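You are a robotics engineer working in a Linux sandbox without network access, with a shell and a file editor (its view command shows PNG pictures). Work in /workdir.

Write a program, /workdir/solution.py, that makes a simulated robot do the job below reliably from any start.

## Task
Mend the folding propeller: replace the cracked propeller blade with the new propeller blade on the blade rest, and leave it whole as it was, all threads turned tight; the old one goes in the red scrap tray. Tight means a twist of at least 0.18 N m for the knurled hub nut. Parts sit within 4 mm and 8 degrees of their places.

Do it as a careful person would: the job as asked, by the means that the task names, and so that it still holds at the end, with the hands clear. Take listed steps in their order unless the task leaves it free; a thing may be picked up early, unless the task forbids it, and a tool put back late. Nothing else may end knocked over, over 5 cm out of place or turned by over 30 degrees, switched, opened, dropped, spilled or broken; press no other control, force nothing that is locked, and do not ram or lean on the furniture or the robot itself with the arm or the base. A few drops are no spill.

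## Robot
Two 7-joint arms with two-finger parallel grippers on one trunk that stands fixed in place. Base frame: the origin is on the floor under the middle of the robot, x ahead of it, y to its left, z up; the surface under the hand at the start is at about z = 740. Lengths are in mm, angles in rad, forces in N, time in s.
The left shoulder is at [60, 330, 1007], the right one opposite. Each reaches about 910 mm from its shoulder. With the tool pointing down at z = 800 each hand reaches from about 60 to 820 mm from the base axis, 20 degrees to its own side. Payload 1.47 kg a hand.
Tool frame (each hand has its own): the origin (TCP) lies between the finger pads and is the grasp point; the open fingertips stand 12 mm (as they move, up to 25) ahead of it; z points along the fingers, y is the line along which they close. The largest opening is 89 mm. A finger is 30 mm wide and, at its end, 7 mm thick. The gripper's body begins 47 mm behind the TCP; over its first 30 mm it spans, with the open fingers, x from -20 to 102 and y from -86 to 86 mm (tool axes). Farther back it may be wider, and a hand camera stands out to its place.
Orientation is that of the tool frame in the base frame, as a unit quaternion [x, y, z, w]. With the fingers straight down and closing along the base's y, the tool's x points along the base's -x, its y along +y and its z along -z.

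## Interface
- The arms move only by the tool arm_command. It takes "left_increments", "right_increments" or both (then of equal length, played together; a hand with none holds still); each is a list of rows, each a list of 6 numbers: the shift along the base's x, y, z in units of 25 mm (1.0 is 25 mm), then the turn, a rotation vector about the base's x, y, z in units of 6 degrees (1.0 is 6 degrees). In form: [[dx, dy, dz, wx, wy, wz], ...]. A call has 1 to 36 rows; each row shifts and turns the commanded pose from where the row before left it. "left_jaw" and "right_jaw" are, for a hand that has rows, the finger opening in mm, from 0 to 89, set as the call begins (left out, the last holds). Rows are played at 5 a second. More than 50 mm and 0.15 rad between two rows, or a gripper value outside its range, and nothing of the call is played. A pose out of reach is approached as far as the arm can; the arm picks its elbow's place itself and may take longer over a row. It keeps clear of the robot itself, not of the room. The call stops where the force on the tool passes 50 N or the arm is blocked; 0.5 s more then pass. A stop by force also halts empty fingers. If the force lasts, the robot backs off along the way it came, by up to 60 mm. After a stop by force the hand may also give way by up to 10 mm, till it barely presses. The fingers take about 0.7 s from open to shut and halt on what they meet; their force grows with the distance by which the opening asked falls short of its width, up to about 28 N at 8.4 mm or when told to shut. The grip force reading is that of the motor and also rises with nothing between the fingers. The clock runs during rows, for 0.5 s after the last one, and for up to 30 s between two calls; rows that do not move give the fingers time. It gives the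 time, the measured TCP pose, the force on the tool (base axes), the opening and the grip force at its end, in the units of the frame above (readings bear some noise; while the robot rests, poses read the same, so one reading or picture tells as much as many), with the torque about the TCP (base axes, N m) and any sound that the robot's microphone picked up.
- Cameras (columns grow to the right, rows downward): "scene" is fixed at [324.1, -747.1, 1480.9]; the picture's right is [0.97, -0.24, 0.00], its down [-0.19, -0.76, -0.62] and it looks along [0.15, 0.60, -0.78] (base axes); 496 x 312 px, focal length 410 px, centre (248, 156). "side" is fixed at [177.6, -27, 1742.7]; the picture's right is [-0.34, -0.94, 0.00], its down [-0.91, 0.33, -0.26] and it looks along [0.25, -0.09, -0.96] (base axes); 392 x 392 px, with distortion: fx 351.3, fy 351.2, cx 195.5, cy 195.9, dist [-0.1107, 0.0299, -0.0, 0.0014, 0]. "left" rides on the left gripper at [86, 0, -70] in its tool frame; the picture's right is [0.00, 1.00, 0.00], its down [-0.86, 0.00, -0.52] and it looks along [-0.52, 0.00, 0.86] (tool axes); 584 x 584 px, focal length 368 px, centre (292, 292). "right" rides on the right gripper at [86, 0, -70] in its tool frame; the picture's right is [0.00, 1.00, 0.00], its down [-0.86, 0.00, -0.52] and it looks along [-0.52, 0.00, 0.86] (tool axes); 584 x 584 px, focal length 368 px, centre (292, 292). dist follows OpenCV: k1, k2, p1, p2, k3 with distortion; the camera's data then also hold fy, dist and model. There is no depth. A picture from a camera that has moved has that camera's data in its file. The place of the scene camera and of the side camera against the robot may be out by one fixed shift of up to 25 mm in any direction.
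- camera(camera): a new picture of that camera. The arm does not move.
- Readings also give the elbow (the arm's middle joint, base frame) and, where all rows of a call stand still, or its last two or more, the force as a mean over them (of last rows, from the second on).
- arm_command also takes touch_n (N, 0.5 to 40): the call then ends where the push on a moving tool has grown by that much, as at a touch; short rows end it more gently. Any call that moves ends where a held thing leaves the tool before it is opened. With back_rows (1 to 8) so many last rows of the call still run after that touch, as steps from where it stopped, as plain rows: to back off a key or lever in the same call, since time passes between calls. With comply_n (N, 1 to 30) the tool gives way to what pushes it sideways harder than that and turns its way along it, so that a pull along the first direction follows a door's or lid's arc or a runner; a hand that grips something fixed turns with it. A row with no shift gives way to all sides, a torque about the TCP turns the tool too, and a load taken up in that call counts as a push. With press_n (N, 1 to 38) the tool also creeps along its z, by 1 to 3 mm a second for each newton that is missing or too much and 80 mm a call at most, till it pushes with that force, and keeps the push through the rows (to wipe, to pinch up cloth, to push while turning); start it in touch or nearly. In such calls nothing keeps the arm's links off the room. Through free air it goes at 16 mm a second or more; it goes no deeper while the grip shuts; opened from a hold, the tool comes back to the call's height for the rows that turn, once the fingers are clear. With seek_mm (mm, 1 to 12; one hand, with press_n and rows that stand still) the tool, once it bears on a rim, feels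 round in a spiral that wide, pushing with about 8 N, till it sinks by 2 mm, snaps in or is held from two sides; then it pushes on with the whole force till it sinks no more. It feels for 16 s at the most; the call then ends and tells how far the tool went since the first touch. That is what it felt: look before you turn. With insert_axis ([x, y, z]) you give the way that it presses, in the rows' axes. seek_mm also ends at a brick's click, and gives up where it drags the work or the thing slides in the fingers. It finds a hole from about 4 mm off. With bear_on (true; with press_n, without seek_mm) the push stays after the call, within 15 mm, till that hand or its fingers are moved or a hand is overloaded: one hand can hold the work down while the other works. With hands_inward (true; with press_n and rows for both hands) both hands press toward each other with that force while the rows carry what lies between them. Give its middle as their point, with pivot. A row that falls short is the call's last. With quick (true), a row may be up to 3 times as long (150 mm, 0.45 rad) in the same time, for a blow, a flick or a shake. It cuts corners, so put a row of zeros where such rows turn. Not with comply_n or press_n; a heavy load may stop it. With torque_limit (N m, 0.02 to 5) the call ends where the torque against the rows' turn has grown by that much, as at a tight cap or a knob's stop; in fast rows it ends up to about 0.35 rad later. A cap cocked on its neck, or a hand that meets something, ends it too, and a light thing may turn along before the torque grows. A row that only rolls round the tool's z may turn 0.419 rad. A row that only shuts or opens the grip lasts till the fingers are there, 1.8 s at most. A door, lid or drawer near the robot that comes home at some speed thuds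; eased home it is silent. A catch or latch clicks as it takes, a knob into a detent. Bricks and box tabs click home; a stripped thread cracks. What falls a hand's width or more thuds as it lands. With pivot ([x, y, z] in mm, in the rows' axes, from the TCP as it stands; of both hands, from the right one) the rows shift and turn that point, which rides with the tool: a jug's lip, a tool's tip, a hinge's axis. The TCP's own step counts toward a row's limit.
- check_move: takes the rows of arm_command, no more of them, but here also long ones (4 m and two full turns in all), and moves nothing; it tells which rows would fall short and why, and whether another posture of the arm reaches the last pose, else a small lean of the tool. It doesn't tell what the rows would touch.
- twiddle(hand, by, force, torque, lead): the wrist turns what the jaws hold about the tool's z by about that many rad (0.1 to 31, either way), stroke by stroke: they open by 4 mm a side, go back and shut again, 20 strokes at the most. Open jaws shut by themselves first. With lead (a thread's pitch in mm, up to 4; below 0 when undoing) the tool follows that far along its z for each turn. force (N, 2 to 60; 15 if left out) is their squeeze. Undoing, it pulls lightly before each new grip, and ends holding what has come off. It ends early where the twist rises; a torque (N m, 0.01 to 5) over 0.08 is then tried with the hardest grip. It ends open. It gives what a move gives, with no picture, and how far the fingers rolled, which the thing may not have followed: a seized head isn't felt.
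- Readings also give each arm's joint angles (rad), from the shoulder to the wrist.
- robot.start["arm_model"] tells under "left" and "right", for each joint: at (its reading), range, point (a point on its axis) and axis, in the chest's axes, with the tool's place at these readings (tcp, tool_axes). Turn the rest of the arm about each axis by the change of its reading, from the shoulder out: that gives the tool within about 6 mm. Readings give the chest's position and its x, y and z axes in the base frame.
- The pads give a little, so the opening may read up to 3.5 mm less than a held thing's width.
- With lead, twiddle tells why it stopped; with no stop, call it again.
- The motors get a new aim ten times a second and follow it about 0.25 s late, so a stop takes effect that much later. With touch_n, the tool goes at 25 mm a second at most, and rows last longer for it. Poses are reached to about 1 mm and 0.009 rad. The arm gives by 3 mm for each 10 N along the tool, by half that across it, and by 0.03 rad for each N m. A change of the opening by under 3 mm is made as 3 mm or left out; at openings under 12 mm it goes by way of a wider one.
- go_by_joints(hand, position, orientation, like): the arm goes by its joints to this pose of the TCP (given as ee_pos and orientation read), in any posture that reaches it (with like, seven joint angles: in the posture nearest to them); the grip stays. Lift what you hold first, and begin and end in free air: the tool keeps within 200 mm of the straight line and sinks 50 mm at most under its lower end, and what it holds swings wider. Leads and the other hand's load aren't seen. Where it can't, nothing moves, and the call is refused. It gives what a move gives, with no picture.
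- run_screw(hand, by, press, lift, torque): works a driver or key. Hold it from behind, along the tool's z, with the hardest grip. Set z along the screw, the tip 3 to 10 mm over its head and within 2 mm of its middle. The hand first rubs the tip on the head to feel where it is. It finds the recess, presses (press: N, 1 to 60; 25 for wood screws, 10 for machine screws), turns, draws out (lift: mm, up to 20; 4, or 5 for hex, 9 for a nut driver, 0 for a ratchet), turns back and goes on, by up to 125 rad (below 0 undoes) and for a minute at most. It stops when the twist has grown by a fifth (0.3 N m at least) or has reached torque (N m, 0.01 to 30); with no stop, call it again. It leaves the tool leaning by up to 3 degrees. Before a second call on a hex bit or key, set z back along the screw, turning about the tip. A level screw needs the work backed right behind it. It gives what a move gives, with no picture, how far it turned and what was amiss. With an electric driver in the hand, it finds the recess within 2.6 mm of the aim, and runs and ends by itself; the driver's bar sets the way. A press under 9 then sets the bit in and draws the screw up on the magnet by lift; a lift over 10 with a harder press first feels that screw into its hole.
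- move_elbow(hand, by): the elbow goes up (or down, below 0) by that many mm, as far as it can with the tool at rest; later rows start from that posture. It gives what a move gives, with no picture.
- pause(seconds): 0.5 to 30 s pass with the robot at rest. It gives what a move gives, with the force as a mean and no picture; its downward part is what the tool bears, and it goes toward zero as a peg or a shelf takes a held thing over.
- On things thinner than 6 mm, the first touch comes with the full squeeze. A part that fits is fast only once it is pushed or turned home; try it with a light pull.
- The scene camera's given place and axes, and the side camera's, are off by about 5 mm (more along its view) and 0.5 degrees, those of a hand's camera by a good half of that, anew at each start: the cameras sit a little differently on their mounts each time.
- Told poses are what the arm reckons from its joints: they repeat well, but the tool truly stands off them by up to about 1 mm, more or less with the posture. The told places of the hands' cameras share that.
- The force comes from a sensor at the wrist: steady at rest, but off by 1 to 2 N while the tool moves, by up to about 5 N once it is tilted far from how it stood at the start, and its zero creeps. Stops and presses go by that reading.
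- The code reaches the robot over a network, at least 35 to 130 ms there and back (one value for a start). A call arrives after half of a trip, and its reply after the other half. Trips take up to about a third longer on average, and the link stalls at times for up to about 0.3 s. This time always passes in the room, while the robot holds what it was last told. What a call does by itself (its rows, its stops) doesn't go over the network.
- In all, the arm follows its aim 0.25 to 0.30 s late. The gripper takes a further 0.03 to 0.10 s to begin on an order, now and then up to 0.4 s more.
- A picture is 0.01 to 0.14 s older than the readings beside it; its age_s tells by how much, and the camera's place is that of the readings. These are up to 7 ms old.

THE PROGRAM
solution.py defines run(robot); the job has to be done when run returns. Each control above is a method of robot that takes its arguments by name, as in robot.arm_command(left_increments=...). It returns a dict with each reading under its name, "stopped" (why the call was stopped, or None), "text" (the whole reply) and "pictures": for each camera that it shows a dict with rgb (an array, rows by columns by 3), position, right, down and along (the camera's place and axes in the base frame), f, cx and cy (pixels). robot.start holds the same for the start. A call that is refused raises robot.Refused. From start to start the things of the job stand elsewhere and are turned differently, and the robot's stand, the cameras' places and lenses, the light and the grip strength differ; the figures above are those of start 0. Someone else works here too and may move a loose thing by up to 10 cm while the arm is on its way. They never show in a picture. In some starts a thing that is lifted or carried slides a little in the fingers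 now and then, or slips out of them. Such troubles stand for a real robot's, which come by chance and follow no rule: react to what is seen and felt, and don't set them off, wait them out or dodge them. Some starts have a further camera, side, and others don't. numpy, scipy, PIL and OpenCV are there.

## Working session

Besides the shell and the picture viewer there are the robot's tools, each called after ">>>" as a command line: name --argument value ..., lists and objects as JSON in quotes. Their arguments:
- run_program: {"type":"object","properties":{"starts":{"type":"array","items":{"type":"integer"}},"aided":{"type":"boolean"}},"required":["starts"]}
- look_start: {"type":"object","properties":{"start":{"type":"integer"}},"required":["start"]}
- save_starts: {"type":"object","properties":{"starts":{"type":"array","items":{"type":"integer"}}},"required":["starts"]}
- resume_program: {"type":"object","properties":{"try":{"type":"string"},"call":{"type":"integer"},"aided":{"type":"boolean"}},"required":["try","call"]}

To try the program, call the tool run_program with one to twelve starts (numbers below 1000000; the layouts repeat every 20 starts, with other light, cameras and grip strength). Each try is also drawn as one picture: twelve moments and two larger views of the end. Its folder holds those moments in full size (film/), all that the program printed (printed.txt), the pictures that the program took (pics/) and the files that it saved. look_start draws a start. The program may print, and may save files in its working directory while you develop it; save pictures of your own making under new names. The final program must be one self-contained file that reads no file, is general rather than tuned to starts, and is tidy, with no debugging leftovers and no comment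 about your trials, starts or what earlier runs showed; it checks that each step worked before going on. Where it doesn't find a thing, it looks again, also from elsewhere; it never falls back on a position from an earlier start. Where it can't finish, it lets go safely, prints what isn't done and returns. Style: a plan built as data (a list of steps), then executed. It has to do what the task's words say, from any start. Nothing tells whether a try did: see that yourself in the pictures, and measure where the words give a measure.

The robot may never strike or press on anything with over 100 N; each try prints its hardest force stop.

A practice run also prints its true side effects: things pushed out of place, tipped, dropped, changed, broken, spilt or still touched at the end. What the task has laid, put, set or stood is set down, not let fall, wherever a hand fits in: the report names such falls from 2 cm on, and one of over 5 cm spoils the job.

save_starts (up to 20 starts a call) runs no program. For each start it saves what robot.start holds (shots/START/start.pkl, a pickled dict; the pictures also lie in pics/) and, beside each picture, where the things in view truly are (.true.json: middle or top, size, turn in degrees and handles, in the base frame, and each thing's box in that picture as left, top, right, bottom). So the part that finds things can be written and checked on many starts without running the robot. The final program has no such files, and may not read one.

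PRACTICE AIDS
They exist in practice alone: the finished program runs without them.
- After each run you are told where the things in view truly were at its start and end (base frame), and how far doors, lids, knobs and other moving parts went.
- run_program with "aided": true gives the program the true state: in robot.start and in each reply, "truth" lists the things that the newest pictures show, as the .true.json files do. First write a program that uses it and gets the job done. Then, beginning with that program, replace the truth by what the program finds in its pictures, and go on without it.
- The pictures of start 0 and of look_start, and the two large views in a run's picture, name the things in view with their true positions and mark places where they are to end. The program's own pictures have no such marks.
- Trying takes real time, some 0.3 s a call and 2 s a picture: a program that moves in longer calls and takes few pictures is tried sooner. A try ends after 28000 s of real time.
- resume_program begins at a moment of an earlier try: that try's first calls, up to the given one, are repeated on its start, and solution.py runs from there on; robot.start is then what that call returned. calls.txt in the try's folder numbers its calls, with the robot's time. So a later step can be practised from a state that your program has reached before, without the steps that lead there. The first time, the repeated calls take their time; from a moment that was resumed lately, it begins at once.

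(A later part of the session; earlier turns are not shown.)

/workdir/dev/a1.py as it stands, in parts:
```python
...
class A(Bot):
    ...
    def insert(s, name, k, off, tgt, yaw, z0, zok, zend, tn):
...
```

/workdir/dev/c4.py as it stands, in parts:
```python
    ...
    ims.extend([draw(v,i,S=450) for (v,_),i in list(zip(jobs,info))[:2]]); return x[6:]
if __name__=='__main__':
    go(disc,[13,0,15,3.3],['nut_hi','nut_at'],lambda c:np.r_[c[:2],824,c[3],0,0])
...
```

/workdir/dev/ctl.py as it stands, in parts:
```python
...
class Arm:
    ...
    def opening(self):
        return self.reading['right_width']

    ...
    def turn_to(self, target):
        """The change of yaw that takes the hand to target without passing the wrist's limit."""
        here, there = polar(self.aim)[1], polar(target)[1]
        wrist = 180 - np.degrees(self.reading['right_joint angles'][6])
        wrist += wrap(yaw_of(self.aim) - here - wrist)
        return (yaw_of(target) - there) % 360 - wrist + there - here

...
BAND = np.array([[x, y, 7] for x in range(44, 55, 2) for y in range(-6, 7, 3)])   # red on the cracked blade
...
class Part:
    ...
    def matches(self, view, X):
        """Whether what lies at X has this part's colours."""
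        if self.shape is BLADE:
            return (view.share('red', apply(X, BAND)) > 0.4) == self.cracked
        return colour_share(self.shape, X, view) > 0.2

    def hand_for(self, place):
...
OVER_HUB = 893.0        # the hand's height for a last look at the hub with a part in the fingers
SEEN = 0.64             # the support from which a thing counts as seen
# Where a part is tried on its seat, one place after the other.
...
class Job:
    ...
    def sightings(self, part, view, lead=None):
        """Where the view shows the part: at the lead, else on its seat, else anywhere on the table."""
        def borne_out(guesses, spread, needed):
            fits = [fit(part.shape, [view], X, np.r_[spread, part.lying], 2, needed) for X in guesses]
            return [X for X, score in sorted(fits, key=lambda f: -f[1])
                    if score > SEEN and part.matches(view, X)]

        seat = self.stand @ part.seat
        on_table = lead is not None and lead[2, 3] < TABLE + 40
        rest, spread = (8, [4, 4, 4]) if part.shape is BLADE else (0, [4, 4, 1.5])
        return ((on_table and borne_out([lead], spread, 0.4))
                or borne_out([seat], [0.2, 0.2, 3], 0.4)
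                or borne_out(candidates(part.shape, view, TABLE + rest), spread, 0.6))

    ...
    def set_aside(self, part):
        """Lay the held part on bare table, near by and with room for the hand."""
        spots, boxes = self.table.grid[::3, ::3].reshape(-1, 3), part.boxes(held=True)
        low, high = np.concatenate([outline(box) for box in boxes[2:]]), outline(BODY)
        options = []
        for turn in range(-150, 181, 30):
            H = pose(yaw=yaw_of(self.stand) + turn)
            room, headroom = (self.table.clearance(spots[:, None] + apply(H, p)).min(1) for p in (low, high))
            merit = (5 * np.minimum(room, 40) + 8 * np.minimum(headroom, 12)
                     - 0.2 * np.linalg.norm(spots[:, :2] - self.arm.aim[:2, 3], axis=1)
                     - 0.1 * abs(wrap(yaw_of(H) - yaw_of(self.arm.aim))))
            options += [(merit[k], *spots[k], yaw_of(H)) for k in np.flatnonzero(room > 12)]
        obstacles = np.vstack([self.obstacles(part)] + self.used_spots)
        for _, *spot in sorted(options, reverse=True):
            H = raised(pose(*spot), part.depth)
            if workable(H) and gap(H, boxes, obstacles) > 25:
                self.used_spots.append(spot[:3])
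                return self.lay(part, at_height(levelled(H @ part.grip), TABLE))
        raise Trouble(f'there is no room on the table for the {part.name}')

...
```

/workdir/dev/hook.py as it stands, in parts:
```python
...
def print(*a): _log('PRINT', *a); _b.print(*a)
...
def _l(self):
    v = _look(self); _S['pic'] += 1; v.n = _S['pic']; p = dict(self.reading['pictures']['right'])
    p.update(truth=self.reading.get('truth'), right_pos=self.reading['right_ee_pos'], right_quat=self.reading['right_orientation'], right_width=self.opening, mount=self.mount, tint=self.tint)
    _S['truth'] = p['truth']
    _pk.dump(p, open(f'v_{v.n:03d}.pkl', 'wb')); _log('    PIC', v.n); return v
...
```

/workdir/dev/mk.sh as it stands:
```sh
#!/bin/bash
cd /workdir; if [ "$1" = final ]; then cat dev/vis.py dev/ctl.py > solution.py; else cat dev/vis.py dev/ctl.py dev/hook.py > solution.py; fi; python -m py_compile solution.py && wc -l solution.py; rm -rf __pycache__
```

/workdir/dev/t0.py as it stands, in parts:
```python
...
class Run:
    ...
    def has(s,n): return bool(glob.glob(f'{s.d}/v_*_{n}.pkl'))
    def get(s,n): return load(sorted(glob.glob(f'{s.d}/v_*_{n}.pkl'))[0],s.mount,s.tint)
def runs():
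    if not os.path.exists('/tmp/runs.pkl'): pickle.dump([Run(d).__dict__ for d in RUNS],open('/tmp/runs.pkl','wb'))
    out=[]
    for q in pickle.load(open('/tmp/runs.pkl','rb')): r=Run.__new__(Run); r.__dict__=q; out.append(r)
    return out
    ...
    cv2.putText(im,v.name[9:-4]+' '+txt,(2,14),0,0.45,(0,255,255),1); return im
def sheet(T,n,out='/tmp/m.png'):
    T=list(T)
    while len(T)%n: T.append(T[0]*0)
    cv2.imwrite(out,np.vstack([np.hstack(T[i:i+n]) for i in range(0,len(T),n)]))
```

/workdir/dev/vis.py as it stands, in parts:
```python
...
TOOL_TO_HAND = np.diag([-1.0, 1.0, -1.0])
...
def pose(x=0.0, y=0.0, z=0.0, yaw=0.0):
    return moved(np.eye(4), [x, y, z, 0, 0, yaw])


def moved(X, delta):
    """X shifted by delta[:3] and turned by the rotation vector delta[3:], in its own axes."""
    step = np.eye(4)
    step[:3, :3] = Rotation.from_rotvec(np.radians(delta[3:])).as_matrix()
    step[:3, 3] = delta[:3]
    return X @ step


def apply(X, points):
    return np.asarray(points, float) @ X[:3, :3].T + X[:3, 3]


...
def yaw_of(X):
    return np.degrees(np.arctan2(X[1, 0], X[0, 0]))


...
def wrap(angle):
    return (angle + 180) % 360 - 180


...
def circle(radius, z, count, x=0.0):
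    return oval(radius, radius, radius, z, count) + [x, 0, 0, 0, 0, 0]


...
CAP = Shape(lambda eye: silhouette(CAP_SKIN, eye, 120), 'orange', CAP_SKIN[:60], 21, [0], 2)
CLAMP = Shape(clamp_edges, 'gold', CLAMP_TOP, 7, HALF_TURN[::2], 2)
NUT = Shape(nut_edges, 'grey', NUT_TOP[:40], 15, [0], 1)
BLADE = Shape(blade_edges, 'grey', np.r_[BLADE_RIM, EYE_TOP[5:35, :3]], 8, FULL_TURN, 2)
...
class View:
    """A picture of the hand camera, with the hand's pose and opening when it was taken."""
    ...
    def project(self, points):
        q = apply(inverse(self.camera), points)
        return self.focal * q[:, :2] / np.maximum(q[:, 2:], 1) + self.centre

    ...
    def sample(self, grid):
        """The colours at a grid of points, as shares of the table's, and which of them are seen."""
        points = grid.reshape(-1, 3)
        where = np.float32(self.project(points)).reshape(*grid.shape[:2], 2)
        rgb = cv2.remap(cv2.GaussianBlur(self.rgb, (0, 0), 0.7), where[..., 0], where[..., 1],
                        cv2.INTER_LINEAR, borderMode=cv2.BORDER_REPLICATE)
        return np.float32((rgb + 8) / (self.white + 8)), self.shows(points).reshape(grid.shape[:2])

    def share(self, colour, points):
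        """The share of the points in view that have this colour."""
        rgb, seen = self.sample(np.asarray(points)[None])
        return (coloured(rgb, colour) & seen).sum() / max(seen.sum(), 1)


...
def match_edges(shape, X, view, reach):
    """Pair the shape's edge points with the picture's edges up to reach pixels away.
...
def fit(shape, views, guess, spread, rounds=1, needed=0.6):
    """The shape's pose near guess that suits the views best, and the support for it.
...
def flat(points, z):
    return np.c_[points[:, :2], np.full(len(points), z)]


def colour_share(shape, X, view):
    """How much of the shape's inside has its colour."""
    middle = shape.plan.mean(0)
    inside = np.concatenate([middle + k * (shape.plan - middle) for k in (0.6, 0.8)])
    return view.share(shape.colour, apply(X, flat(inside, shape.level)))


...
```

```bash
cd /workdir && cut -c1-210 runs/014_start40/log.txt | sed -n 1,135p
```

```text
== get the arms ready
  1 get_ready                                    t=5 [ 423.8 -324.8 1073.3    0.     0.     0.1] F=[0.0, 0.0, -0.1] w=88.9 j7=155  
  2 swing_to<get_ready                           t=10 [ 429.7 -335.8 1099.8   -0.1   -0.1  -90. ] F=[-0.1, -0.1, -0.1] w=88.9 j7=-89  
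== done True cpu 0.0
== find the propeller
  3 move<travel<look_from<measure_stand          t=13 [ 429.8  -29.2 1100.1    0.     0.2  -90. ] F=[0.0, 0.1, -0.1] w=88.9 j7=-51  
  4 look<look_from<measure_stand                 t=13 [ 429.8  -29.2 1100.1    0.     0.2  -90. ] F=[0.0, 0.1, -0.1] w=88.9 j7=-51  
    PIC 1
  5 move<travel<look_from<measure_stand          t=16 [ 429.6 -336.4 1100.6    0.1    0.2  -90.1] F=[0.1, 0.3, -0.1] w=88.9 j7=-89  
  6 look<look_from<measure_stand                 t=16 [ 429.6 -336.4 1100.6    0.1    0.2  -90.1] F=[0.1, 0.3, -0.1] w=88.9 j7=-89  
    PIC 2
  7 move<travel<look_from<measure_stand          t=21 [ 429.9   80.3 1100.     0.2    0.    89.8] F=[0.1, 0.1, 0.0] w=88.9 j7=145  
  8 look<look_from<measure_stand                 t=21 [ 429.9   80.3 1100.     0.2    0.    89.8] F=[0.1, 0.1, 0.0] w=88.9 j7=145  
    PIC 3
    FIT WHOLE_STAND spot pic1 s=0.93 col=0.59 X=[ 452.9 -116.5  740.     0.     0.    97.3] d=[ 0.8 -0.2  0.   0.   0.   2.3]
    FIT WHOLE_STAND spot pic1 s=0.52 col=0.45 X=[ 457.8 -154.8  740.     0.     0.    97.3] d=[4.6 0.6 0.  0.  0.  2.3]
    FIT WHOLE_STAND spot pic1 s=0.39 col=0.42 X=[446.3 -66.1 740.    0.    0.   97.4] d=[-0.2 -2.6  0.   0.   0.  -2.6]
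    FIT WHOLE_STAND spot pic1 s=0.31 col=0.39 X=[435.5 -26.7 740.    0.    0.  102.6] d=[ 4.   1.2  0.   0.   0.  -2.4]
  9 move<travel<look_from<locate                 t=24 [ 458.1 -156.2 1040.2    0.2   -0.2   97.4] F=[0.1, 0.4, 0.1] w=88.9 j7=103  
 10 look<look_from<locate<measure_stand          t=24 [ 458.1 -156.2 1040.2    0.2   -0.2   97.4] F=[0.1, 0.4, 0.1] w=88.9 j7=103  
    PIC 4
    FIT WHOLE_STAND spot pic4 s=0.94 col=0.56 X=[ 457.6 -120.5  740.     0.     0.    97.3] d=[ 0.8 -0.8  0.   0.   0.   2.3]
    FIT WHOLE_STAND spot pic4 s=0.49 col=0.46 X=[453.5 -87.9 740.    0.    0.   97.3] d=[-2.4  0.9  0.   0.   0.  -2.7]
    FIT WHOLE_STAND spot pic4 s=0.41 col=0.40 X=[ 462.7 -159.3  740.     0.     0.    97.3] d=[1.  0.1 0.  0.  0.  2.3]
    FIT WHOLE_STAND spot pic4 s=0.32 col=0.32 X=[ 467.9 -218.3  740.     0.     0.    94.9] d=[-0.8  1.1  0.   0.   0.  -0.1]
 11 move<travel<look_from<measure_stand          t=26 [ 457.5 -119.9 1000.2   -0.1    0.2   97.3] F=[0.1, 0.1, 0.1] w=88.9 j7=109  
 12 look<look_from<measure_stand                 t=26 [ 457.5 -119.9 1000.2   -0.1    0.2   97.3] F=[0.1, 0.1, 0.1] w=88.9 j7=109  
    PIC 5
 13 move<travel<look_from<measure_stand          t=27 [ 457.5 -120.2 1000.3   -0.1    0.2   97.3] F=[0.0, 0.0, 0.1] w=88.9 j7=109  
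 14 feel<travel<look_from<measure_stand          t=31 [ 457.8 -120.5  929.2   -0.1    0.2   97.3] F=[0.0, 0.2, 0.0] w=88.9 j7=110  
 15 look<look_from<measure_stand                 t=31 [ 457.8 -120.5  929.2   -0.1    0.2   97.3] F=[0.0, 0.2, 0.0] w=88.9 j7=110  
    PIC 6
 16 move<travel<look_from<measure_stand          t=34 [ 457.8 -120.   915.3   -0.    -0.1 -172.7] F=[-0.1, 0.1, 0.1] w=88.9 j7=20  
 17 feel<travel<look_from<measure_stand          t=35 [ 457.7 -120.2  910.5   -0.    -0.1 -172.8] F=[-0.1, 0.2, 0.1] w=88.9 j7=21  
 18 look<look_from<measure_stand                 t=35 [ 457.7 -120.2  910.5   -0.    -0.1 -172.8] F=[-0.1, 0.2, 0.1] w=88.9 j7=21  
    PIC 7
 19 move<rise<travel<look_from                   t=36 [ 457.6 -120.5  914.9   -0.    -0.1 -172.8] F=[0.0, 0.2, 0.0] w=88.9 j7=21  
 20 move<travel<look_from<measure_stand          t=40 [445.9 -31.3 990.6   0.2  -0.3 -82.8] F=[-0.1, 0.1, -0.1] w=88.9 j7=-58  
 21 look<look_from<measure_stand                 t=40 [445.9 -31.3 990.6   0.2  -0.3 -82.8] F=[-0.1, 0.1, -0.1] w=88.9 j7=-58  
    PIC 8
 22 move<travel<look_from<measure_stand          t=41 [ 461.  -151.   990.5    0.     0.3  -82.7] F=[0.0, 0.3, -0.1] w=88.9 j7=-76  
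 23 look<look_from<measure_stand                 t=41 [ 461.  -151.   990.5    0.     0.3  -82.7] F=[0.0, 0.3, -0.1] w=88.9 j7=-76  
    PIC 9
 24 move<travel<look_from<measure_stand          t=43 [ 457.  -120.3  915.9   -0.    -0.2  -82.7] F=[0.0, 0.1, 0.1] w=88.9 j7=-69  
 25 feel<travel<look_from<measure_stand          t=44 [ 457.1 -120.5  904.8   -0.    -0.2  -82.7] F=[-0.2, 0.1, 0.0] w=88.9 j7=-69  
 26 look<look_from<measure_stand                 t=44 [ 457.1 -120.5  904.8   -0.    -0.2  -82.7] F=[-0.2, 0.1, 0.0] w=88.9 j7=-69  
    PIC 10
== done True cpu 1.4 mount [ 0.52  2.66  0.08  0.11  0.28 -0.14] stand [ 455.3 -118.8  740.     0.     0.   -82.4]
== look the table over
    FIT TRAY spot pic3 s=0.77 col=0.97 X=[394.8 150.5 740.    0.    0.  102. ] d=[0.4 1.  0.  0.  0.  2. ]
    FIT TRAY spot pic3 s=0.46 col=0.89 X=[385.1 196.5 740.    0.    0.  101.9] d=[-2.  -0.9  0.   0.   0.   1.9]
    FIT TRAY spot pic3 s=0.44 col=0.83 X=[404.7 104.1 740.    0.    0.  102.1] d=[ 1.7 -1.1  0.   0.   0.   2.1]
    FIT TRAY spot pic3 s=0.35 col=0.57 X=[415.7  54.2 740.    0.    0.  102.3] d=[-0.   0.2  0.   0.   0.  -2.7]
 27 move<rise<travel<look_from                   t=46 [ 457.3 -120.5  915.6   -0.    -0.2  -82.7] F=[-0.1, 0.2, -0.1] w=88.9 j7=-69  
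 28 move<travel<look_from<locate                 t=49 [ 386.   189.6 1040.6   -0.1    0.1  -78.1] F=[-0.3, 0.1, 0.0] w=88.9 j7=-34  
 29 look<look_from<locate<survey                 t=49 [ 386.   189.6 1040.6   -0.1    0.1  -78.1] F=[-0.3, 0.1, 0.0] w=88.9 j7=-34  
    PIC 11
    FIT TRAY spot pic11 s=0.81 col=1.00 X=[394.6 149.  740.    0.    0.  102. ] d=[-1.1  0.1  0.   0.   0.   2. ]
    FIT TRAY spot pic11 s=0.50 col=0.81 X=[405.  100.1 740.    0.    0.  102. ] d=[-1.7  1.8  0.   0.   0.   2. ]
    FIT TRAY spot pic11 s=0.44 col=0.89 X=[384.5 196.5 740.    0.    0.  102. ] d=[-1.2  2.2  0.   0.   0.   2. ]
    FIT TRAY spot pic11 s=0.33 col=0.61 X=[415.2  56.2 740.    0.    0.  102.8] d=[ 2.9  2.6  0.   0.   0.  -2.2]
== done True cpu 0.8
== pull off the spinner cap
 30 move<travel<look_from<look_closely           t=52 [ 455.2 -118.7  915.1   -0.2    0.2  -82.3] F=[-0.3, 0.1, -0.2] w=60.1 j7=-70  
 31 feel<travel<look_from<look_closely           t=53 [ 454.9 -119.1  901.2   -0.1    0.1  -82.3] F=[-0.2, 0.2, 0.1] w=60.1 j7=-70  
 32 look<look_from<look_closely<find             t=53 [ 454.9 -119.1  901.2   -0.1    0.1  -82.3] F=[-0.2, 0.2, 0.1] w=60.1 j7=-70  
    PIC 12
    FIT BASE check_stand pic12 s=0.78 col=0.50 X=[ 455.4 -118.9  740.     0.     0.   -82.4] d=[0.1 0.1 0.  0.  0.  0. ]
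    FIT CAP borne_out pic12 s=0.88 col=1.00 X=[ 455.4 -118.8  818.5    0.     0.   -82.4] d=[0.  0.1 0.5 0.  0.  0. ]
 33 move<travel<reach_for<take                   t=55 [ 454.9 -119.1  901.3   -0.1    0.1  -82.3] F=[-0.2, 0.1, 0.0] w=60.1 j7=-70  
 34 feel<reach_for<take<bring                    t=58 [ 455.4 -119.   846.3   -0.2    0.2  -82.3] F=[-0.1, 0.0, 0.2] w=60.1 j7=-67  
 35 set_opening<take<bring                       t=59 [ 455.7 -118.9  846.5   -0.2    0.2  -82.3] F=[0.1, 0.3, 0.3] w=43.9 j7=-67  
 36 feel<take<bring                              t=62 [ 455.4 -118.6  871.7    0.     0.2  -82.3] F=[-0.2, 0.2, -0.1] w=43.9 j7=-68  heard: pop
 37 move<rise<take<bring                         t=63 [ 455.  -119.1  915.2    0.     0.2  -82.3] F=[-0.1, 0.3, -0.2] w=43.9 j7=-70  
 38 look<take<bring                              t=63 [ 455.  -119.1  915.2    0.     0.2  -82.3] F=[-0.1, 0.3, -0.2] w=43.9 j7=-70  
    PIC 13
    FIT CAP measure_grip pic13 s=0.87 col=1.00 X=[ 454.7 -119.1  886.3   -0.     1.6  -82.3] d=[ 0.1 -0.3 -1.  -0.   1.5  0. ]
    GRIP spinner cap [  0.   -0.3 -28.9  -0.    1.5  -0. ]
 39 move<travel<lay<set_aside                    t=66 [603.9  12.9 914.8   0.1  -1.5 -82.5] F=[-0.2, 0.2, -0.2] w=43.9 j7=-56  
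 40 feel<travel<lay<set_aside                    t=72 [604.1  12.4 790.1   0.2  -1.5 -82.5] F=[-0.3, 0.1, 0.0] w=43.2 j7=-54  
 41 feel<lay<set_aside<bring                     t=75 [604.4  12.5 768.3   0.2  -1.5 -82.5] F=[-0.2, 0.3, 0.6] w=43.2 j7=-54 stopped in row 14 (right hand): the force on the tool changed by as much as was asked
 42 set_opening<let_go<lay<set_aside             t=76 [604.4  12.5 768.4   0.2  -1.5 -82.5] F=[-0.4, 0.2, 0.2] w=60.3 j7=-54  
 43 move<rise<travel<look_from                   t=78 [604.3  12.4 822.9   0.2  -1.5 -82.5] F=[-0.3, 0.4, 0.0] w=60.3 j7=-55  
 44 move<travel<look_from<look_closely           t=79 [604.4  11.6 824.    0.2  -0.2 -82.5] F=[-0.3, 0.3, -0.1] w=60.3 j7=-56  
 45 look<look_from<look_closely<find             t=79 [604.4  11.6 824.    0.2  -0.2 -82.5] F=[-0.3, 0.3, -0.1] w=60.3 j7=-56  
    PIC 14
    FIT CAP borne_out pic14 s=0.90 col=1.00 X=[603.9  11.4 738.7   0.    0.  -82.5] d=[ 0.3 -0.5 -1.3  0.   0.   0. ]
== done True cpu 0.7
== undo the hub nut
 46 move<rise<travel<look_from                   t=81 [604.2  11.9 914.7  -0.   -0.2 -82.5] F=[-0.3, 0.3, 0.0] w=60.3 j7=-57  
 47 move<travel<look_from<look_closely           t=83 [ 456.  -119.7  914.6    0.2   -0.2  -82.5] F=[-0.3, 0.4, -0.1] w=42.4 j7=-70  
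 48 feel<travel<look_from<look_closely           t=84 [ 455.6 -119.3  905.8   -0.    -0.2  -82.5] F=[-0.4, 0.3, 0.2] w=42.4 j7=-69  
 49 look<look_from<look_closely<find             t=84 [ 455.6 -119.3  905.8   -0.    -0.2  -82.5] F=[-0.4, 0.3, 0.2] w=42.4 j7=-69  
    PIC 15
    FIT BASE check_stand pic15 s=0.81 col=0.52 X=[ 455.3 -119.   740.     0.     0.   -82.4] d=[0.2 0.  0.  0.  0.  0. ]
    FIT NUT borne_out pic15 s=0.80 col=1.00 X=[ 455.4 -118.8  824.6    0.     0.   -82.4] d=[0.  0.1 0.6 0.  0.  0. ]
 50 move<travel<reach_for<take                   t=86 [ 455.7 -119.2  905.9   -0.    -0.2  -82.5] F=[-0.4, 0.2, 0.2] w=42.4 j7=-69  
 51 feel<reach_for<take<bring                    t=88 [ 455.1 -119.   852.    -0.    -0.2  -82.5] F=[-0.3, 0.4, 0.1] w=42.4 j7=-66  
 52 twiddle<spin_nut<take<bring                  t=163 [ 455.5 -117.6  854.6   -0.7   -0.2    7.6] F=[-0.5, 0.3, 0.0] w=38.7 j7=-156  fingers rolled: -17.279 | strokes: 7
 53 set_opening<let_go<spin_nut<take             t=164 [ 455.5 -117.6  854.6   -0.7   -0.2    7.6] F=[-0.4, 0.4, -0.1] w=42.1 j7=-156  
 54 move<spin_nut<take<bring                     t=165 [ 455.  -118.4  854.5   -0.    -0.1    7.6] F=[-0.5, 0.4, -0.1] w=42.1 j7=-157  
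 55 twiddle<spin_nut<take<bring                  t=237 [ 455.8 -117.7  857.    -0.5   -0.2    7.3] F=[-0.5, 0.5, 0.1] w=38.7 j7=-156  fingers rolled: -15.708 | strokes: 6
 56 set_opening<let_go<spin_nut<take             t=238 [ 455.8 -117.7  857.    -0.5   -0.2    7.3] F=[-0.4, 0.4, 0.0] w=42.1 j7=-156  
 57 move<spin_nut<take<bring                     t=239 [ 455.7 -118.6  857.2   -0.2    0.1    7.3] F=[-0.5, 0.4, 0.1] w=42.1 j7=-157  
 58 twiddle<spin_nut<take<bring                  t=269 [ 455.2 -118.3  862.5    0.1    0.2    7.3] F=[-0.4, 0.3, -0.3] w=26.0 j7=-157 it has come off its thread and is still held fingers rolled: -6.283 | stroke
 59 feel<take<bring                              t=272 [ 455.6 -118.   893.2    0.1    0.2    7.3] F=[-0.5, 0.5, -0.5] w=26.0 j7=-159  
 60 move<rise<take<bring                         t=273 [ 455.2 -118.   915.4    0.     0.2    7.2] F=[-0.6, 0.4, -0.5] w=26.0 j7=-159  
 61 look<take<bring                              t=273 [ 455.2 -118.   915.4    0.     0.2    7.2] F=[-0.6, 0.4, -0.5] w=26.0 j7=-159  
    PIC 16
    FIT NUT measure_grip pic16 s=0.95 col=1.00 X=[ 455.8 -119.2  886.9   -0.3    0.1    7.2] d=[ 0.8 -1.3 -1.  -0.4 -0.1  0. ]
    GRIP hub nut [  0.6  -1.3 -28.5  -0.4  -0.1   0. ]
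 62 move<travel<lay<set_aside                    t=274 [ 430.2 -118.3  915.2    0.1   -0.1    7.5] F=[-0.2, 0.3, -0.5] w=26.0 j7=-160  
 63 move<travel<lay<set_aside                    t=281 [429.9  71.1 915.4   0.1  -0.1 127.9] F=[-0.6, 0.5, -0.3] w=25.2 j7=104  
 64 move<travel<lay<set_aside                    t=283 [580.4  70.3 914.6   0.1   0.3 127.4] F=[-0.5, 0.3, -0.4] w=25.2 j7=95  
 65 feel<travel<lay<set_aside                    t=289 [579.8  71.1 787.4   0.1   0.3 127.4] F=[-0.5, 0.4, -0.2] w=25.2 j7=97  
 66 feel<lay<set_aside<bring                     t=292 [580.   71.6 768.2   0.1   0.3 127.4] F=[-0.6, 0.5, 0.1] w=25.2 j7=97 stopped in row 13 (right hand): the force on the tool changed by as much as was asked
 67 set_opening<let_go<lay<set_aside             t=294 [580.   71.6 768.2   0.1   0.3 127.4] F=[-0.5, 0.7, -0.1] w=42.1 j7=97  
 68 move<rise<travel<look_from                   t=295 [580.3  71.6 822.1   0.    0.3 127.4] F=[-0.4, 0.5, 0.0] w=42.1 j7=96  
 69 move<travel<look_from<look_closely           t=296 [580.8  72.3 821.6   0.2  -0.2 127.4] F=[-0.5, 0.4, -0.1] w=42.1 j7=96  
 70 look<look_from<look_closely<find             t=296 [580.8  72.3 821.6   0.2  -0.2 127.4] F=[-0.5, 0.4, -0.1] w=42.1 j7=96  
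    PIC 17
    FIT NUT borne_out pic17 s=0.82 col=0.00 X=[579.9  70.7 740.5   0.    0.  127.4] d=[-1.1  1.9  0.5  0.   0.   0. ]
    FIT NUT borne_out pic17 s=0.00 col=0.00 X=[ 455.3 -118.8  824.     0.     0.   -82.4] d=[0. 0. 0. 0. 0. 0.]
    FIT NUT borne_out pic17 s=0.83 col=0.00 X=[579.9  70.7 740.5   0.    0.    0. ] d=[ 0.4 -0.2  0.5  0.   0.   0. ]
    FIT NUT borne_out pic17 s=0.42 col=0.55 X=[584.4  61.7 740.5   0.    0.    0. ] d=[-5.   6.7  0.5  0.   0.   0. ]
    FIT NUT borne_out pic17 s=0.30 col=0.96 X=[595.9  50.6 740.5   0.    0.    0. ] d=[-0.6  0.7  0.5  0.   0.   0. ]
    FIT NUT borne_out pic17 s=0.40 col=0.70 X=[584.5  55.2 740.9   0.    0.    0. ] d=[-6.   7.2  0.9  0.   0.   0. ]
 71 move<rise<travel<look_from                   t=300 [ 580.7   72.6 1018.2    0.2   -0.2  127.4] F=[-0.7, 0.5, -0.1] w=42.1 j7=94  
 72 move<travel<look_from<search                 t=302 [ 577.6   69.6 1019.5    0.1    0.1  127.4] F=[-0.6, 0.4, -0.1] w=88.9 j7=94  
 73 look<look_from<search<find                   t=302 [ 577.6   69.6 1019.5    0.1    0.1  127.4] F=[-0.6, 0.4, -0.1] w=88.9 j7=94  
    PIC 18
    FIT NUT borne_out pic18 s=0.00 col=0.00 X=[ 455.3 -118.8  824.     0.     0.   -82.4] d=[0. 0. 0. 0. 0. 0.]
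    FIT NUT borne_out pic18 s=0.33 col=0.91 X=[403.6  50.4 739.9   0.    0.    0. ] d=[-0.4  0.4 -0.1  0.   0.   0. ]
    FIT NUT borne_out pic18 s=0.81 col=0.00 X=[580.1  70.1 739.5   0.    0.    0. ] d=[ 0.   0.1 -0.5  0.   0.   0. ]
    FIT NUT borne_out pic18 s=0.47 col=0.59 X=[749.7 302.  740.6   0.    0.    0. ] d=[0.7 8.  0.6 0.  0.  0. ]
```

```bash
cd /workdir && cat > dev/u0.py <<'EOF'
import sys,pickle,glob,os,time; sys.path.insert(0,'dev')
exec(open('/workdir/dev/vis.py').read()+open('/workdir/dev/ctl.py').read())
np.set_printoptions(precision=2,suppress=True,linewidth=200)
def load(d,n,mount=None):
    f=f'{d}/v_{n:03d}.pkl'; p=pickle.load(open(f,'rb')); H=np.eye(4); H[:3,:3]=Rotation.from_quat(p['right_quat']).as_matrix()@TOOL_TO_HAND; H[:3,3]=p['right_pos']
    v=View(p,H,p['right_width'],p['mount'] if mount is None else mount,p['tint']); v.truth=p.get('truth'); v.name=f; v.mount=p['mount']; return v
def e6(X): return np.r_[X[:3,3],Rotation.from_matrix(X[:3,:3]).as_euler('ZYX',degrees=True)[::-1]]
def X6(x,y,z,r,p,yw): return pose(x,y,z,yw)@moved(np.eye(4),[0,0,0,0,p,0])@moved(np.eye(4),[0,0,0,r,0,0])
def draw(v,shape,X,S=450,txt=''):
    m=match_edges(shape,X,v,2)
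    if m is None: return cv2.resize(v.rgb[...,::-1].astype(np.uint8),(S,S))
    uv=v.project(apply(X,m[0][:,:3])); c=(uv.min(0)+uv.max(0))/2; r=(uv.max(0)-uv.min(0)).max()/2+12
    k=S/(2*r); M=np.array([[k,0,-k*(c[0]-r)],[0,k,-k*(c[1]-r)]])
    im=cv2.warpAffine(v.rgb[...,::-1].astype(np.uint8),M,(S,S),flags=cv2.INTER_CUBIC)
    for p,d,w in zip(uv,m[3],m[4]): cv2.circle(im,tuple(int(round(a)) for a in (M[:,:2]@p+M[:,2])),1,(0,255,0) if w>.3 and abs(d)<1 else (255,0,255),-1)
    cv2.putText(im,v.name[9:-4]+' '+txt,(2,14),0,0.45,(0,255,255),1); return im
def sheet(T,n,out='/tmp/m.png'):
    T=list(T)
    while len(T)%n: T.append(T[0]*0)
    cv2.imwrite(out,np.vstack([np.hstack(T[i:i+n]) for i in range(0,len(T),n)]))
def show(items,n=4,S=440):
    T=[]
    for d,k in items:
        v=load(d,k); im=cv2.resize(v.rgb[...,::-1].astype(np.uint8),(S,S),interpolation=cv2.INTER_AREA); cv2.putText(im,v.name[9:-4],(2,14),0,0.5,(0,255,255),1); T.append(im)
    sheet(T,n)
if __name__=='__main__':
    d=glob.glob(f'runs/*{sys.argv[1]}')[-1] if not os.path.isdir(sys.argv[1]) else sys.argv[1]
    ks=[int(a) for a in sys.argv[2:]]; show([(d,k) for k in ks],min(4,len(ks)),584 if len(ks)<4 else 440)
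EOF
python dev/u0.py runs/014_start40 17 18; python - <<'EOF'
import sys; sys.path.insert(0,'dev')
from u0 import *
v=load('runs/014_start40',17); X=pose(579.9,70.7,740.5)
rgb,seen=v.sample(apply(X,flat(NUT.plan*0.7,15))[None]); l=np.log(rgb[0]); print(v.white, np.c_[l[:,0]-l[:,1],l[:,1],l[:,2]-l[:,1]][::5])
EOF
grep -E "FIT (NUT|CAP|CLAMP|BLADE) |GRIP|==|PRINT" runs/014_start49/log.txt | cut -c1-170
```

```text
[181.95 179.   159.33] [[-0.01  0.34  0.11]
 [-0.02  0.34  0.11]
 [-0.02  0.34  0.1 ]
 [-0.02  0.34  0.1 ]
 [-0.04  0.31  0.1 ]
 [-0.04  0.28  0.11]
 [-0.05  0.22  0.1 ]
 [-0.04  0.3   0.11]]
== get the arms ready
== done True cpu 0.0
== find the propeller
== done True cpu 1.4 mount [ 0.8  -1.98 -4.67  0.16  0.22  0.51] stand [ 483.3 -218.9  740.     0.     0.   -91. ]
== look the table over
== done True cpu 0.7
== pull off the spinner cap
    FIT CAP borne_out pic12 s=0.89 col=1.00 X=[ 483.3 -218.8  818.5    0.     0.   -91. ] d=[-0.   0.1  0.5  0.   0.  -0. ]
    FIT CAP measure_grip pic13 s=0.83 col=1.00 X=[ 482.7 -219.4  886.6   -0.     0.9  -90.9] d=[ 0.7 -0.3 -0.5 -0.   0.7  0. ]
    GRIP spinner cap [  1.3  -0.3 -28.2  -0.    0.7  -0. ]
    FIT CAP borne_out pic14 s=0.89 col=1.00 X=[388.  -13.4 738.7   0.    0.  -91. ] d=[ 0.1  0.1 -1.3  0.   0.  -0. ]
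== done True cpu 0.9
== undo the hub nut
    FIT NUT borne_out pic15 s=0.81 col=1.00 X=[ 483.2 -219.   824.5    0.     0.   -91. ] d=[ 0.1 -0.1  0.5  0.   0.  -0. ]
    FIT NUT measure_grip pic16 s=0.90 col=0.99 X=[ 483.8 -219.   885.8   -0.     0.4  -11.7] d=[ 0.7  1.1 -1.7  0.4  0.6  0. ]
    GRIP hub nut [  0.3   1.1 -28.9   0.4   0.6   0. ]
    FIT NUT borne_out pic17 s=0.94 col=1.00 X=[472.1  36.4 739.    0.    0.  -61.1] d=[-0.9 -0.9 -1.   0.   0.  -0. ]
== done True cpu 0.8
== lift off the blade clamp
    FIT CLAMP borne_out pic18 s=0.82 col=0.98 X=[ 483.3 -218.9  810.4    0.     0.   -90.8] d=[0.1 0.  0.4 0.  0.  0.2]
    FIT CLAMP measure_grip pic19 s=0.86 col=0.99 X=[ 482.7 -219.   885.     0.     1.   -90.9] d=[ 0.1 -0.4 -3.6 -0.   1.1 -0.1]
    GRIP blade clamp [ -0.1  -0.4 -28.8   0.    1.1  -0.1]
    FIT CLAMP borne_out pic20 s=0.91 col=0.99 X=[ 352.3 -516.3  739.2    0.     0.   -91.1] d=[ 0.3 -0.1 -0.8  0.   0.   0.1]
== done True cpu 0.7
== put the cracked blade in the scrap tray
    FIT BLADE borne_out pic21 s=0.70 col=0.88 X=[ 482.9 -245.8  798.7    0.8    3.7  -90.8] d=[-0.1  0.1  0.7  0.7  3.7  0.2]
    FIT BLADE measure_grip pic22 s=0.85 col=0.74 X=[ 482.7 -246.1  889.1    0.     3.5  -90.8] d=[ 0.7 -0.7 -0.7 -0.7 -0.1  0. ]
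    GRIP cracked blade [  0.5  -0.7 -26.7  -0.1   3.3  -0.2]
    FIT BLADE measure_grip pic23 s=0.90 col=0.76 X=[333.1 193.1 888.7  -0.2  -0.3 101.5] d=[ 2.1  0.4  0.5 -0.3 -0.3  0. ]
    GRIP cracked blade [  2.7  -0.3 -26.3  -0.4   3.   -0.2]
    FIT BLADE borne_out pic24 s=0.88 col=0.84 X=[336.6 179.  746.9  -5.7   2.5 101.4] d=[-1.2  0.6  2.9 -5.7  2.5  0.1]
== done True cpu 0.9
== put the new blade on its pin
    FIT BLADE borne_out pic1 s=0.54 col=0.20 X=[ 482.8 -245.9  795.1   -1.8   -0.6  -91. ] d=[-0.   0.  -2.9 -1.8 -0.6  0. ]
    FIT BLADE borne_out pic1 s=0.59 col=0.97 X=[ 491.7 -202.4  760.9  -12.1    0.6   89.1] d=[  8.   -1.5  12.9 -12.1   0.5   1.1]
    FIT BLADE borne_out pic1 s=0.88 col=1.00 X=[ 382.5 -213.7  747.   -20.4    2.2  115.6] d=[ -0.8   1.5  -1.  -20.4   2.3   0. ]
    FIT BLADE borne_out pic1 s=0.38 col=0.98 X=[ 428.9 -149.2  734.    50.9    2.2  -90.6] d=[ -0.4   9.5 -14.   50.8   2.7   0.3]
    FIT BLADE borne_out pic1 s=0.21 col=1.00 X=[ 251.5 -519.6  747.5   -5.1    4.    91.9] d=[-1.1 -3.6 -0.5 -5.3  3.8  4. ]
    FIT BLADE borne_out pic25 s=0.78 col=0.89 X=[ 381.8 -214.3  745.8  -19.5    2.2  115.6] d=[-0.1  1.2 -0.9  1.   0.  -0. ]
    FIT BLADE borne_out pic26 s=0.84 col=0.68 X=[ 382.  -214.8  746.9  -19.1    2.5  115.5] d=[-0.6 -0.3  1.   0.4  0.3  0. ]
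    FIT BLADE measure_grip pic27 s=0.87 col=0.89 X=[ 383.  -212.   885.9  -12.8   -0.1  119.3] d=[ 2.  -1.1 -3.1  6.2 -3.6  2.9]
    GRIP new blade [  1.8  -2.1 -29.6 -12.7  -0.1   3.8]
PRINT While trying to put the new blade on its pin: the new blade sits badly in the fingers.
    FIT BLADE borne_out pic28 s=0.86 col=0.40 X=[497.5 109.3 741.2  -5.5   2.2  93.1] d=[-1.3  1.5  1.2 -5.5  2.1  0.3]
    FIT BLADE measure_grip pic29 s=0.85 col=0.73 X=[497.9 110.2 887.4  -3.3   1.6  93.3] d=[ 0.8 -0.2 -1.2  2.1 -0.9  0.1]
    GRIP new blade [  0.5  -0.3 -27.8  -3.4   1.2   0.3]
    FIT BLADE measure_grip pic30 s=0.85 col=0.92 X=[ 482.7 -243.1  865.1    2.1    1.   -90.7] d=[-2.4 -0.4 -0.1  2.1  1.1  0.5]
    GRIP new blade [ -1.9  -0.7 -27.8  -1.3   2.3   0.8]
    FIT BLADE borne_out pic31 s=0.74 col=0.98 X=[ 482.8 -245.8  799.     1.3    3.7  -91.1] d=[-0.  -0.   1.   1.3  3.7 -0.1]
== done True cpu 5.2
== set the new blade straight
    FIT BLADE borne_out pic32 s=0.74 col=0.99 X=[ 483.  -245.9  799.4    0.9    3.7  -91. ] d=[ 0.   0.2  1.4  0.9  3.7 -0. ]
== done True cpu 0.3
== set the other blade straight
    FIT BLADE borne_out pic33 s=0.78 col=0.77 X=[ 483.8 -191.9  798.2    0.3    3.3   89.2] d=[-0.1  0.   0.2  0.3  3.3  0.3]
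== done True cpu 0.3
== put the blade clamp back
    FIT CLAMP borne_out pic34 s=0.91 col=1.00 X=[ 352.5 -516.6  739.6    0.     0.   -91.1] d=[0.3 0.2 0.3 0.  0.  0. ]
    FIT CLAMP measure_grip pic35 s=0.86 col=1.00 X=[ 351.1 -515.9  888.4    0.    -0.1  -91.1] d=[-0.3 -0.7  0.2  0.  -0.1 -0.1]
    GRIP blade clamp [ -0.9  -0.7 -24.9   0.2  -0.1   0. ]
    FIT CLAMP measure_grip pic36 s=0.85 col=1.00 X=[ 483.6 -219.3  867.9   -0.     0.2  -91. ] d=[-0.4  0.2  0.6 -0.1  0.3  0.1]
    GRIP blade clamp [ -1.3  -0.5 -24.3   0.1   0.2   0.2]
    FIT CLAMP borne_out pic37 s=0.83 col=0.97 X=[ 483.8 -218.7  810.4    0.     0.   -91. ] d=[-0.2  0.5  0.4  0.   0.   0.1]
== done True cpu 0.5
== put the hub nut back and tighten it
    FIT NUT borne_out pic38 s=0.94 col=1.00 X=[472.1  36.3 739.2   0.    0.  -61.1] d=[ 0.1 -0.   0.2  0.   0.  -0. ]
    FIT NUT measure_grip pic39 s=0.95 col=0.97 X=[472.1  36.5 888.9  -0.    0.6 -61.1] d=[-0.9  0.1  0.3 -0.2  0.7  0. ]
    GRIP hub nut [ -0.5   0.1 -27.   -0.2   0.7  -0. ]
    FIT NUT measure_grip pic40 s=0.91 col=1.00 X=[ 483.  -218.6  866.7    0.1    0.3  -91.1] d=[-0.3 -0.7  0.6  0.2  0.4 -0. ]
    GRIP hub nut [ -0.8  -0.6 -26.5  -0.    1.1  -0. ]
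    FIT NUT borne_out pic41 s=0.83 col=1.00 X=[ 483.2 -218.9  830.5    0.     0.   -91. ] d=[-0.  -0.1  6.5  0.   0.  -0. ]
    FIT NUT borne_out pic42 s=0.84 col=1.00 X=[ 483.1 -218.9  824.3    0.     0.   -91. ] d=[ 0.1 -0.2  0.3  0.   0.  -0. ]
== done True cpu 0.6
== snap the spinner cap back on
    FIT CAP borne_out pic43 s=0.89 col=1.00 X=[387.9 -13.3 738.9   0.    0.  -91. ] d=[-0.1 -0.1  0.1  0.   0.  -0. ]
    FIT CAP measure_grip pic44 s=0.80 col=0.99 X=[387.3 -12.9 888.   -0.4   0.8 -90.9] d=[-0.2 -0.7  0.9 -0.6  0.6  0. ]
    GRIP spinner cap [  0.2  -0.7 -27.2  -0.6   0.6  -0. ]
    FIT CAP measure_grip pic45 s=0.84 col=1.00 X=[ 483.8 -217.9  866.2   -0.1    1.6  -90.8] d=[-0.6  0.3  0.1 -0.2  1.6  0. ]
    GRIP spinner cap [ -0.4  -0.5 -27.1  -0.8   2.2  -0. ]
    FIT CAP measure_grip pic46 s=0.82 col=0.99 X=[ 483.  -218.9  866.    -0.2   -0.1  -90.8] d=[ 0.1 -0.2 -0.1  0.1  0.  -0. ]
    GRIP spinner cap [ -0.3  -0.7 -27.2  -0.7   2.2  -0. ]
    FIT CAP measure_grip pic47 s=0.81 col=1.00 X=[ 483.4 -218.6  866.6   -0.2   -0.2  -90.8] d=[-0.1 -0.4  0.  -0.1 -0.1  0. ]
    GRIP spinner cap [ -0.4  -1.  -27.1  -0.8   2.1  -0. ]
    FIT CAP borne_out pic48 s=0.89 col=1.00 X=[ 483.1 -218.8  818.3    0.     0.   -91. ] d=[-0.1 -0.2  0.3  0.   0.  -0. ]
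== done True cpu 1.4
== take the hand clear
== done True cpu 0.0
PRINT The propeller is mended, and the cracked blade is in the scrap tray.
```

View /tmp/m.png

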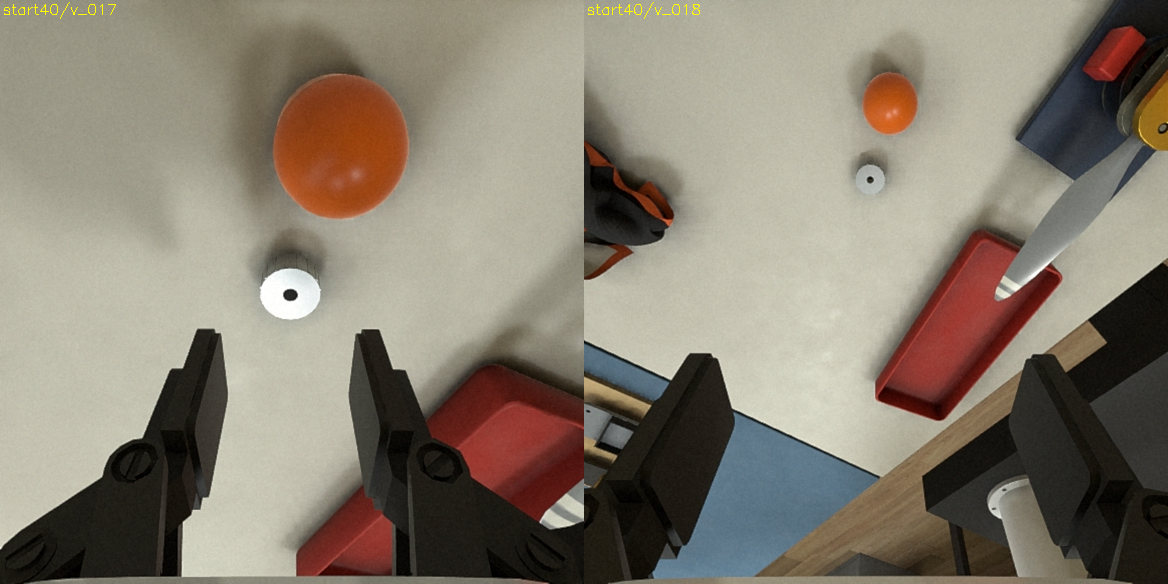

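```bash
cd /workdir && python - <<'EOF'
s=open('dev/ctl.py').read()
s=s.replace('''        """Whether what lies at X has this part's colours."""
        if self.shape is BLADE:
            return (view.share('red', apply(X, BAND)) > 0.4) == self.cracked
        return colour_share(self.shape, X, view) > 0.2
''','''        """Whether what lies at X may be this part: only the cracked blade has a red band."""
        red = view.share('red', apply(X, BAND))
        return self.shape is not BLADE or (red > 0.15 if self.cracked else red < 0.5)
''')
s=s.replace('''        def borne_out(guesses, spread, needed):
            fits = [fit(part.shape, [view], X, np.r_[spread, part.lying], 2, needed) for X in guesses]
            return [X for X, score in sorted(fits, key=lambda f: -f[1])
                    if score > SEEN and part.matches(view, X)]
''','''        def borne_out(guesses, spread, needed, least=SEEN):
            fits = [fit(part.shape, [view], X, np.r_[spread, part.lying], 2, needed) for X in guesses]
            return [X for X, score in sorted(fits, key=lambda f: -f[1])
                    if score > least and part.matches(view, X)]
''')
s=s.replace("or borne_out([seat], [0.2, 0.2, 3], 0.4)","or borne_out([seat], [0.2, 0.2, 3], 0.4, least=0.55)")
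s=s.replace("SEEN = 0.64 ","SEEN = 0.62 ")
s=s.replace("""            H = pose(yaw=yaw_of(self.stand) + turn)
            room,""","""            H = pose(yaw=yaw_of(self.stand) + turn)
            swing = abs(self.arm.turn_to(pose(*self.arm.aim[:3, 3]) @ H))
            room,""")
s=s.replace("""                     - 0.2 * np.linalg.norm(spots[:, :2] - self.arm.aim[:2, 3], axis=1)
                     - 0.1 * abs(wrap(yaw_of(H) - yaw_of(self.arm.aim))))""","""                     - 0.2 * np.linalg.norm(spots[:, :2] - self.arm.aim[:2, 3], axis=1) - 0.1 * swing)""")
open('dev/ctl.py','w').write(s)
EOF
dev/mk.sh; cat > dev/t7.py <<'EOF'
# seat hypotheses: support when present and when absent
from t0 import *
R=runs()
T=[('cap',CAP,pose(z=78),(0,0,0),['cap_lo','cap_done'],['nut_hi','nut_done','clamp_lo']),
('nut',NUT,pose(z=84),(0,0,0),['nut_hi','nut_done'],['clamp_hi','clamp_lo','clamp_done','old_hi']),
('clamp',CLAMP,pose(z=70),(0,0,5),['clamp_lo','clamp_done'],['old_hi','old_lo','new_done']),
('blade',BLADE,pose(27,0,58),(7,3,4),['old_lo','new_done'],['new_over'])]
for n,sh,seat,ly,pres,absn in T:
    for vn in pres+absn:
        S=[fit(sh,[r.get(vn)],r.X@seat,[.2,.2,3,*ly],2,.4)[1] for r in R if r.has(vn)]
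        print(n,vn,'present' if vn in pres else 'ABSENT',np.sort(S)[[0,1,-2,-1]])
EOF
python dev/t7.py
```

```text
1152 solution.py
cap cap_lo present [0.87 0.87 0.94 0.95]
cap cap_done present [0.86 0.89 0.94 0.95]
cap nut_hi ABSENT [0.33 0.36 0.4  0.41]
cap nut_done ABSENT [0.33 0.35 0.41 0.42]
cap clamp_lo ABSENT [0.22 0.24 0.35 0.37]
nut nut_hi present [0.78 0.8  0.87 0.89]
nut nut_done present [0.79 0.82 0.87 0.87]
nut clamp_hi ABSENT [0.24 0.25 0.32 0.33]
nut clamp_lo ABSENT [0.2  0.21 0.32 0.33]
nut clamp_done ABSENT [0.25 0.25 0.33 0.34]
nut old_hi ABSENT [0.17 0.2  0.33 0.36]
clamp clamp_lo present [0.77 0.78 0.9  0.9 ]
clamp clamp_done present [0.81 0.84 0.89 0.9 ]
clamp old_hi ABSENT [0.35 0.39 0.51 0.52]
clamp old_lo ABSENT [0.33 0.34 0.39 0.41]
clamp new_done ABSENT [0.38 0.48 0.54 0.54]
blade old_lo present [0.7  0.71 0.78 0.78]
blade new_done present [0.76 0.79 0.83 0.84]
blade new_over ABSENT [0.24 0.25 0.34 0.35]
```

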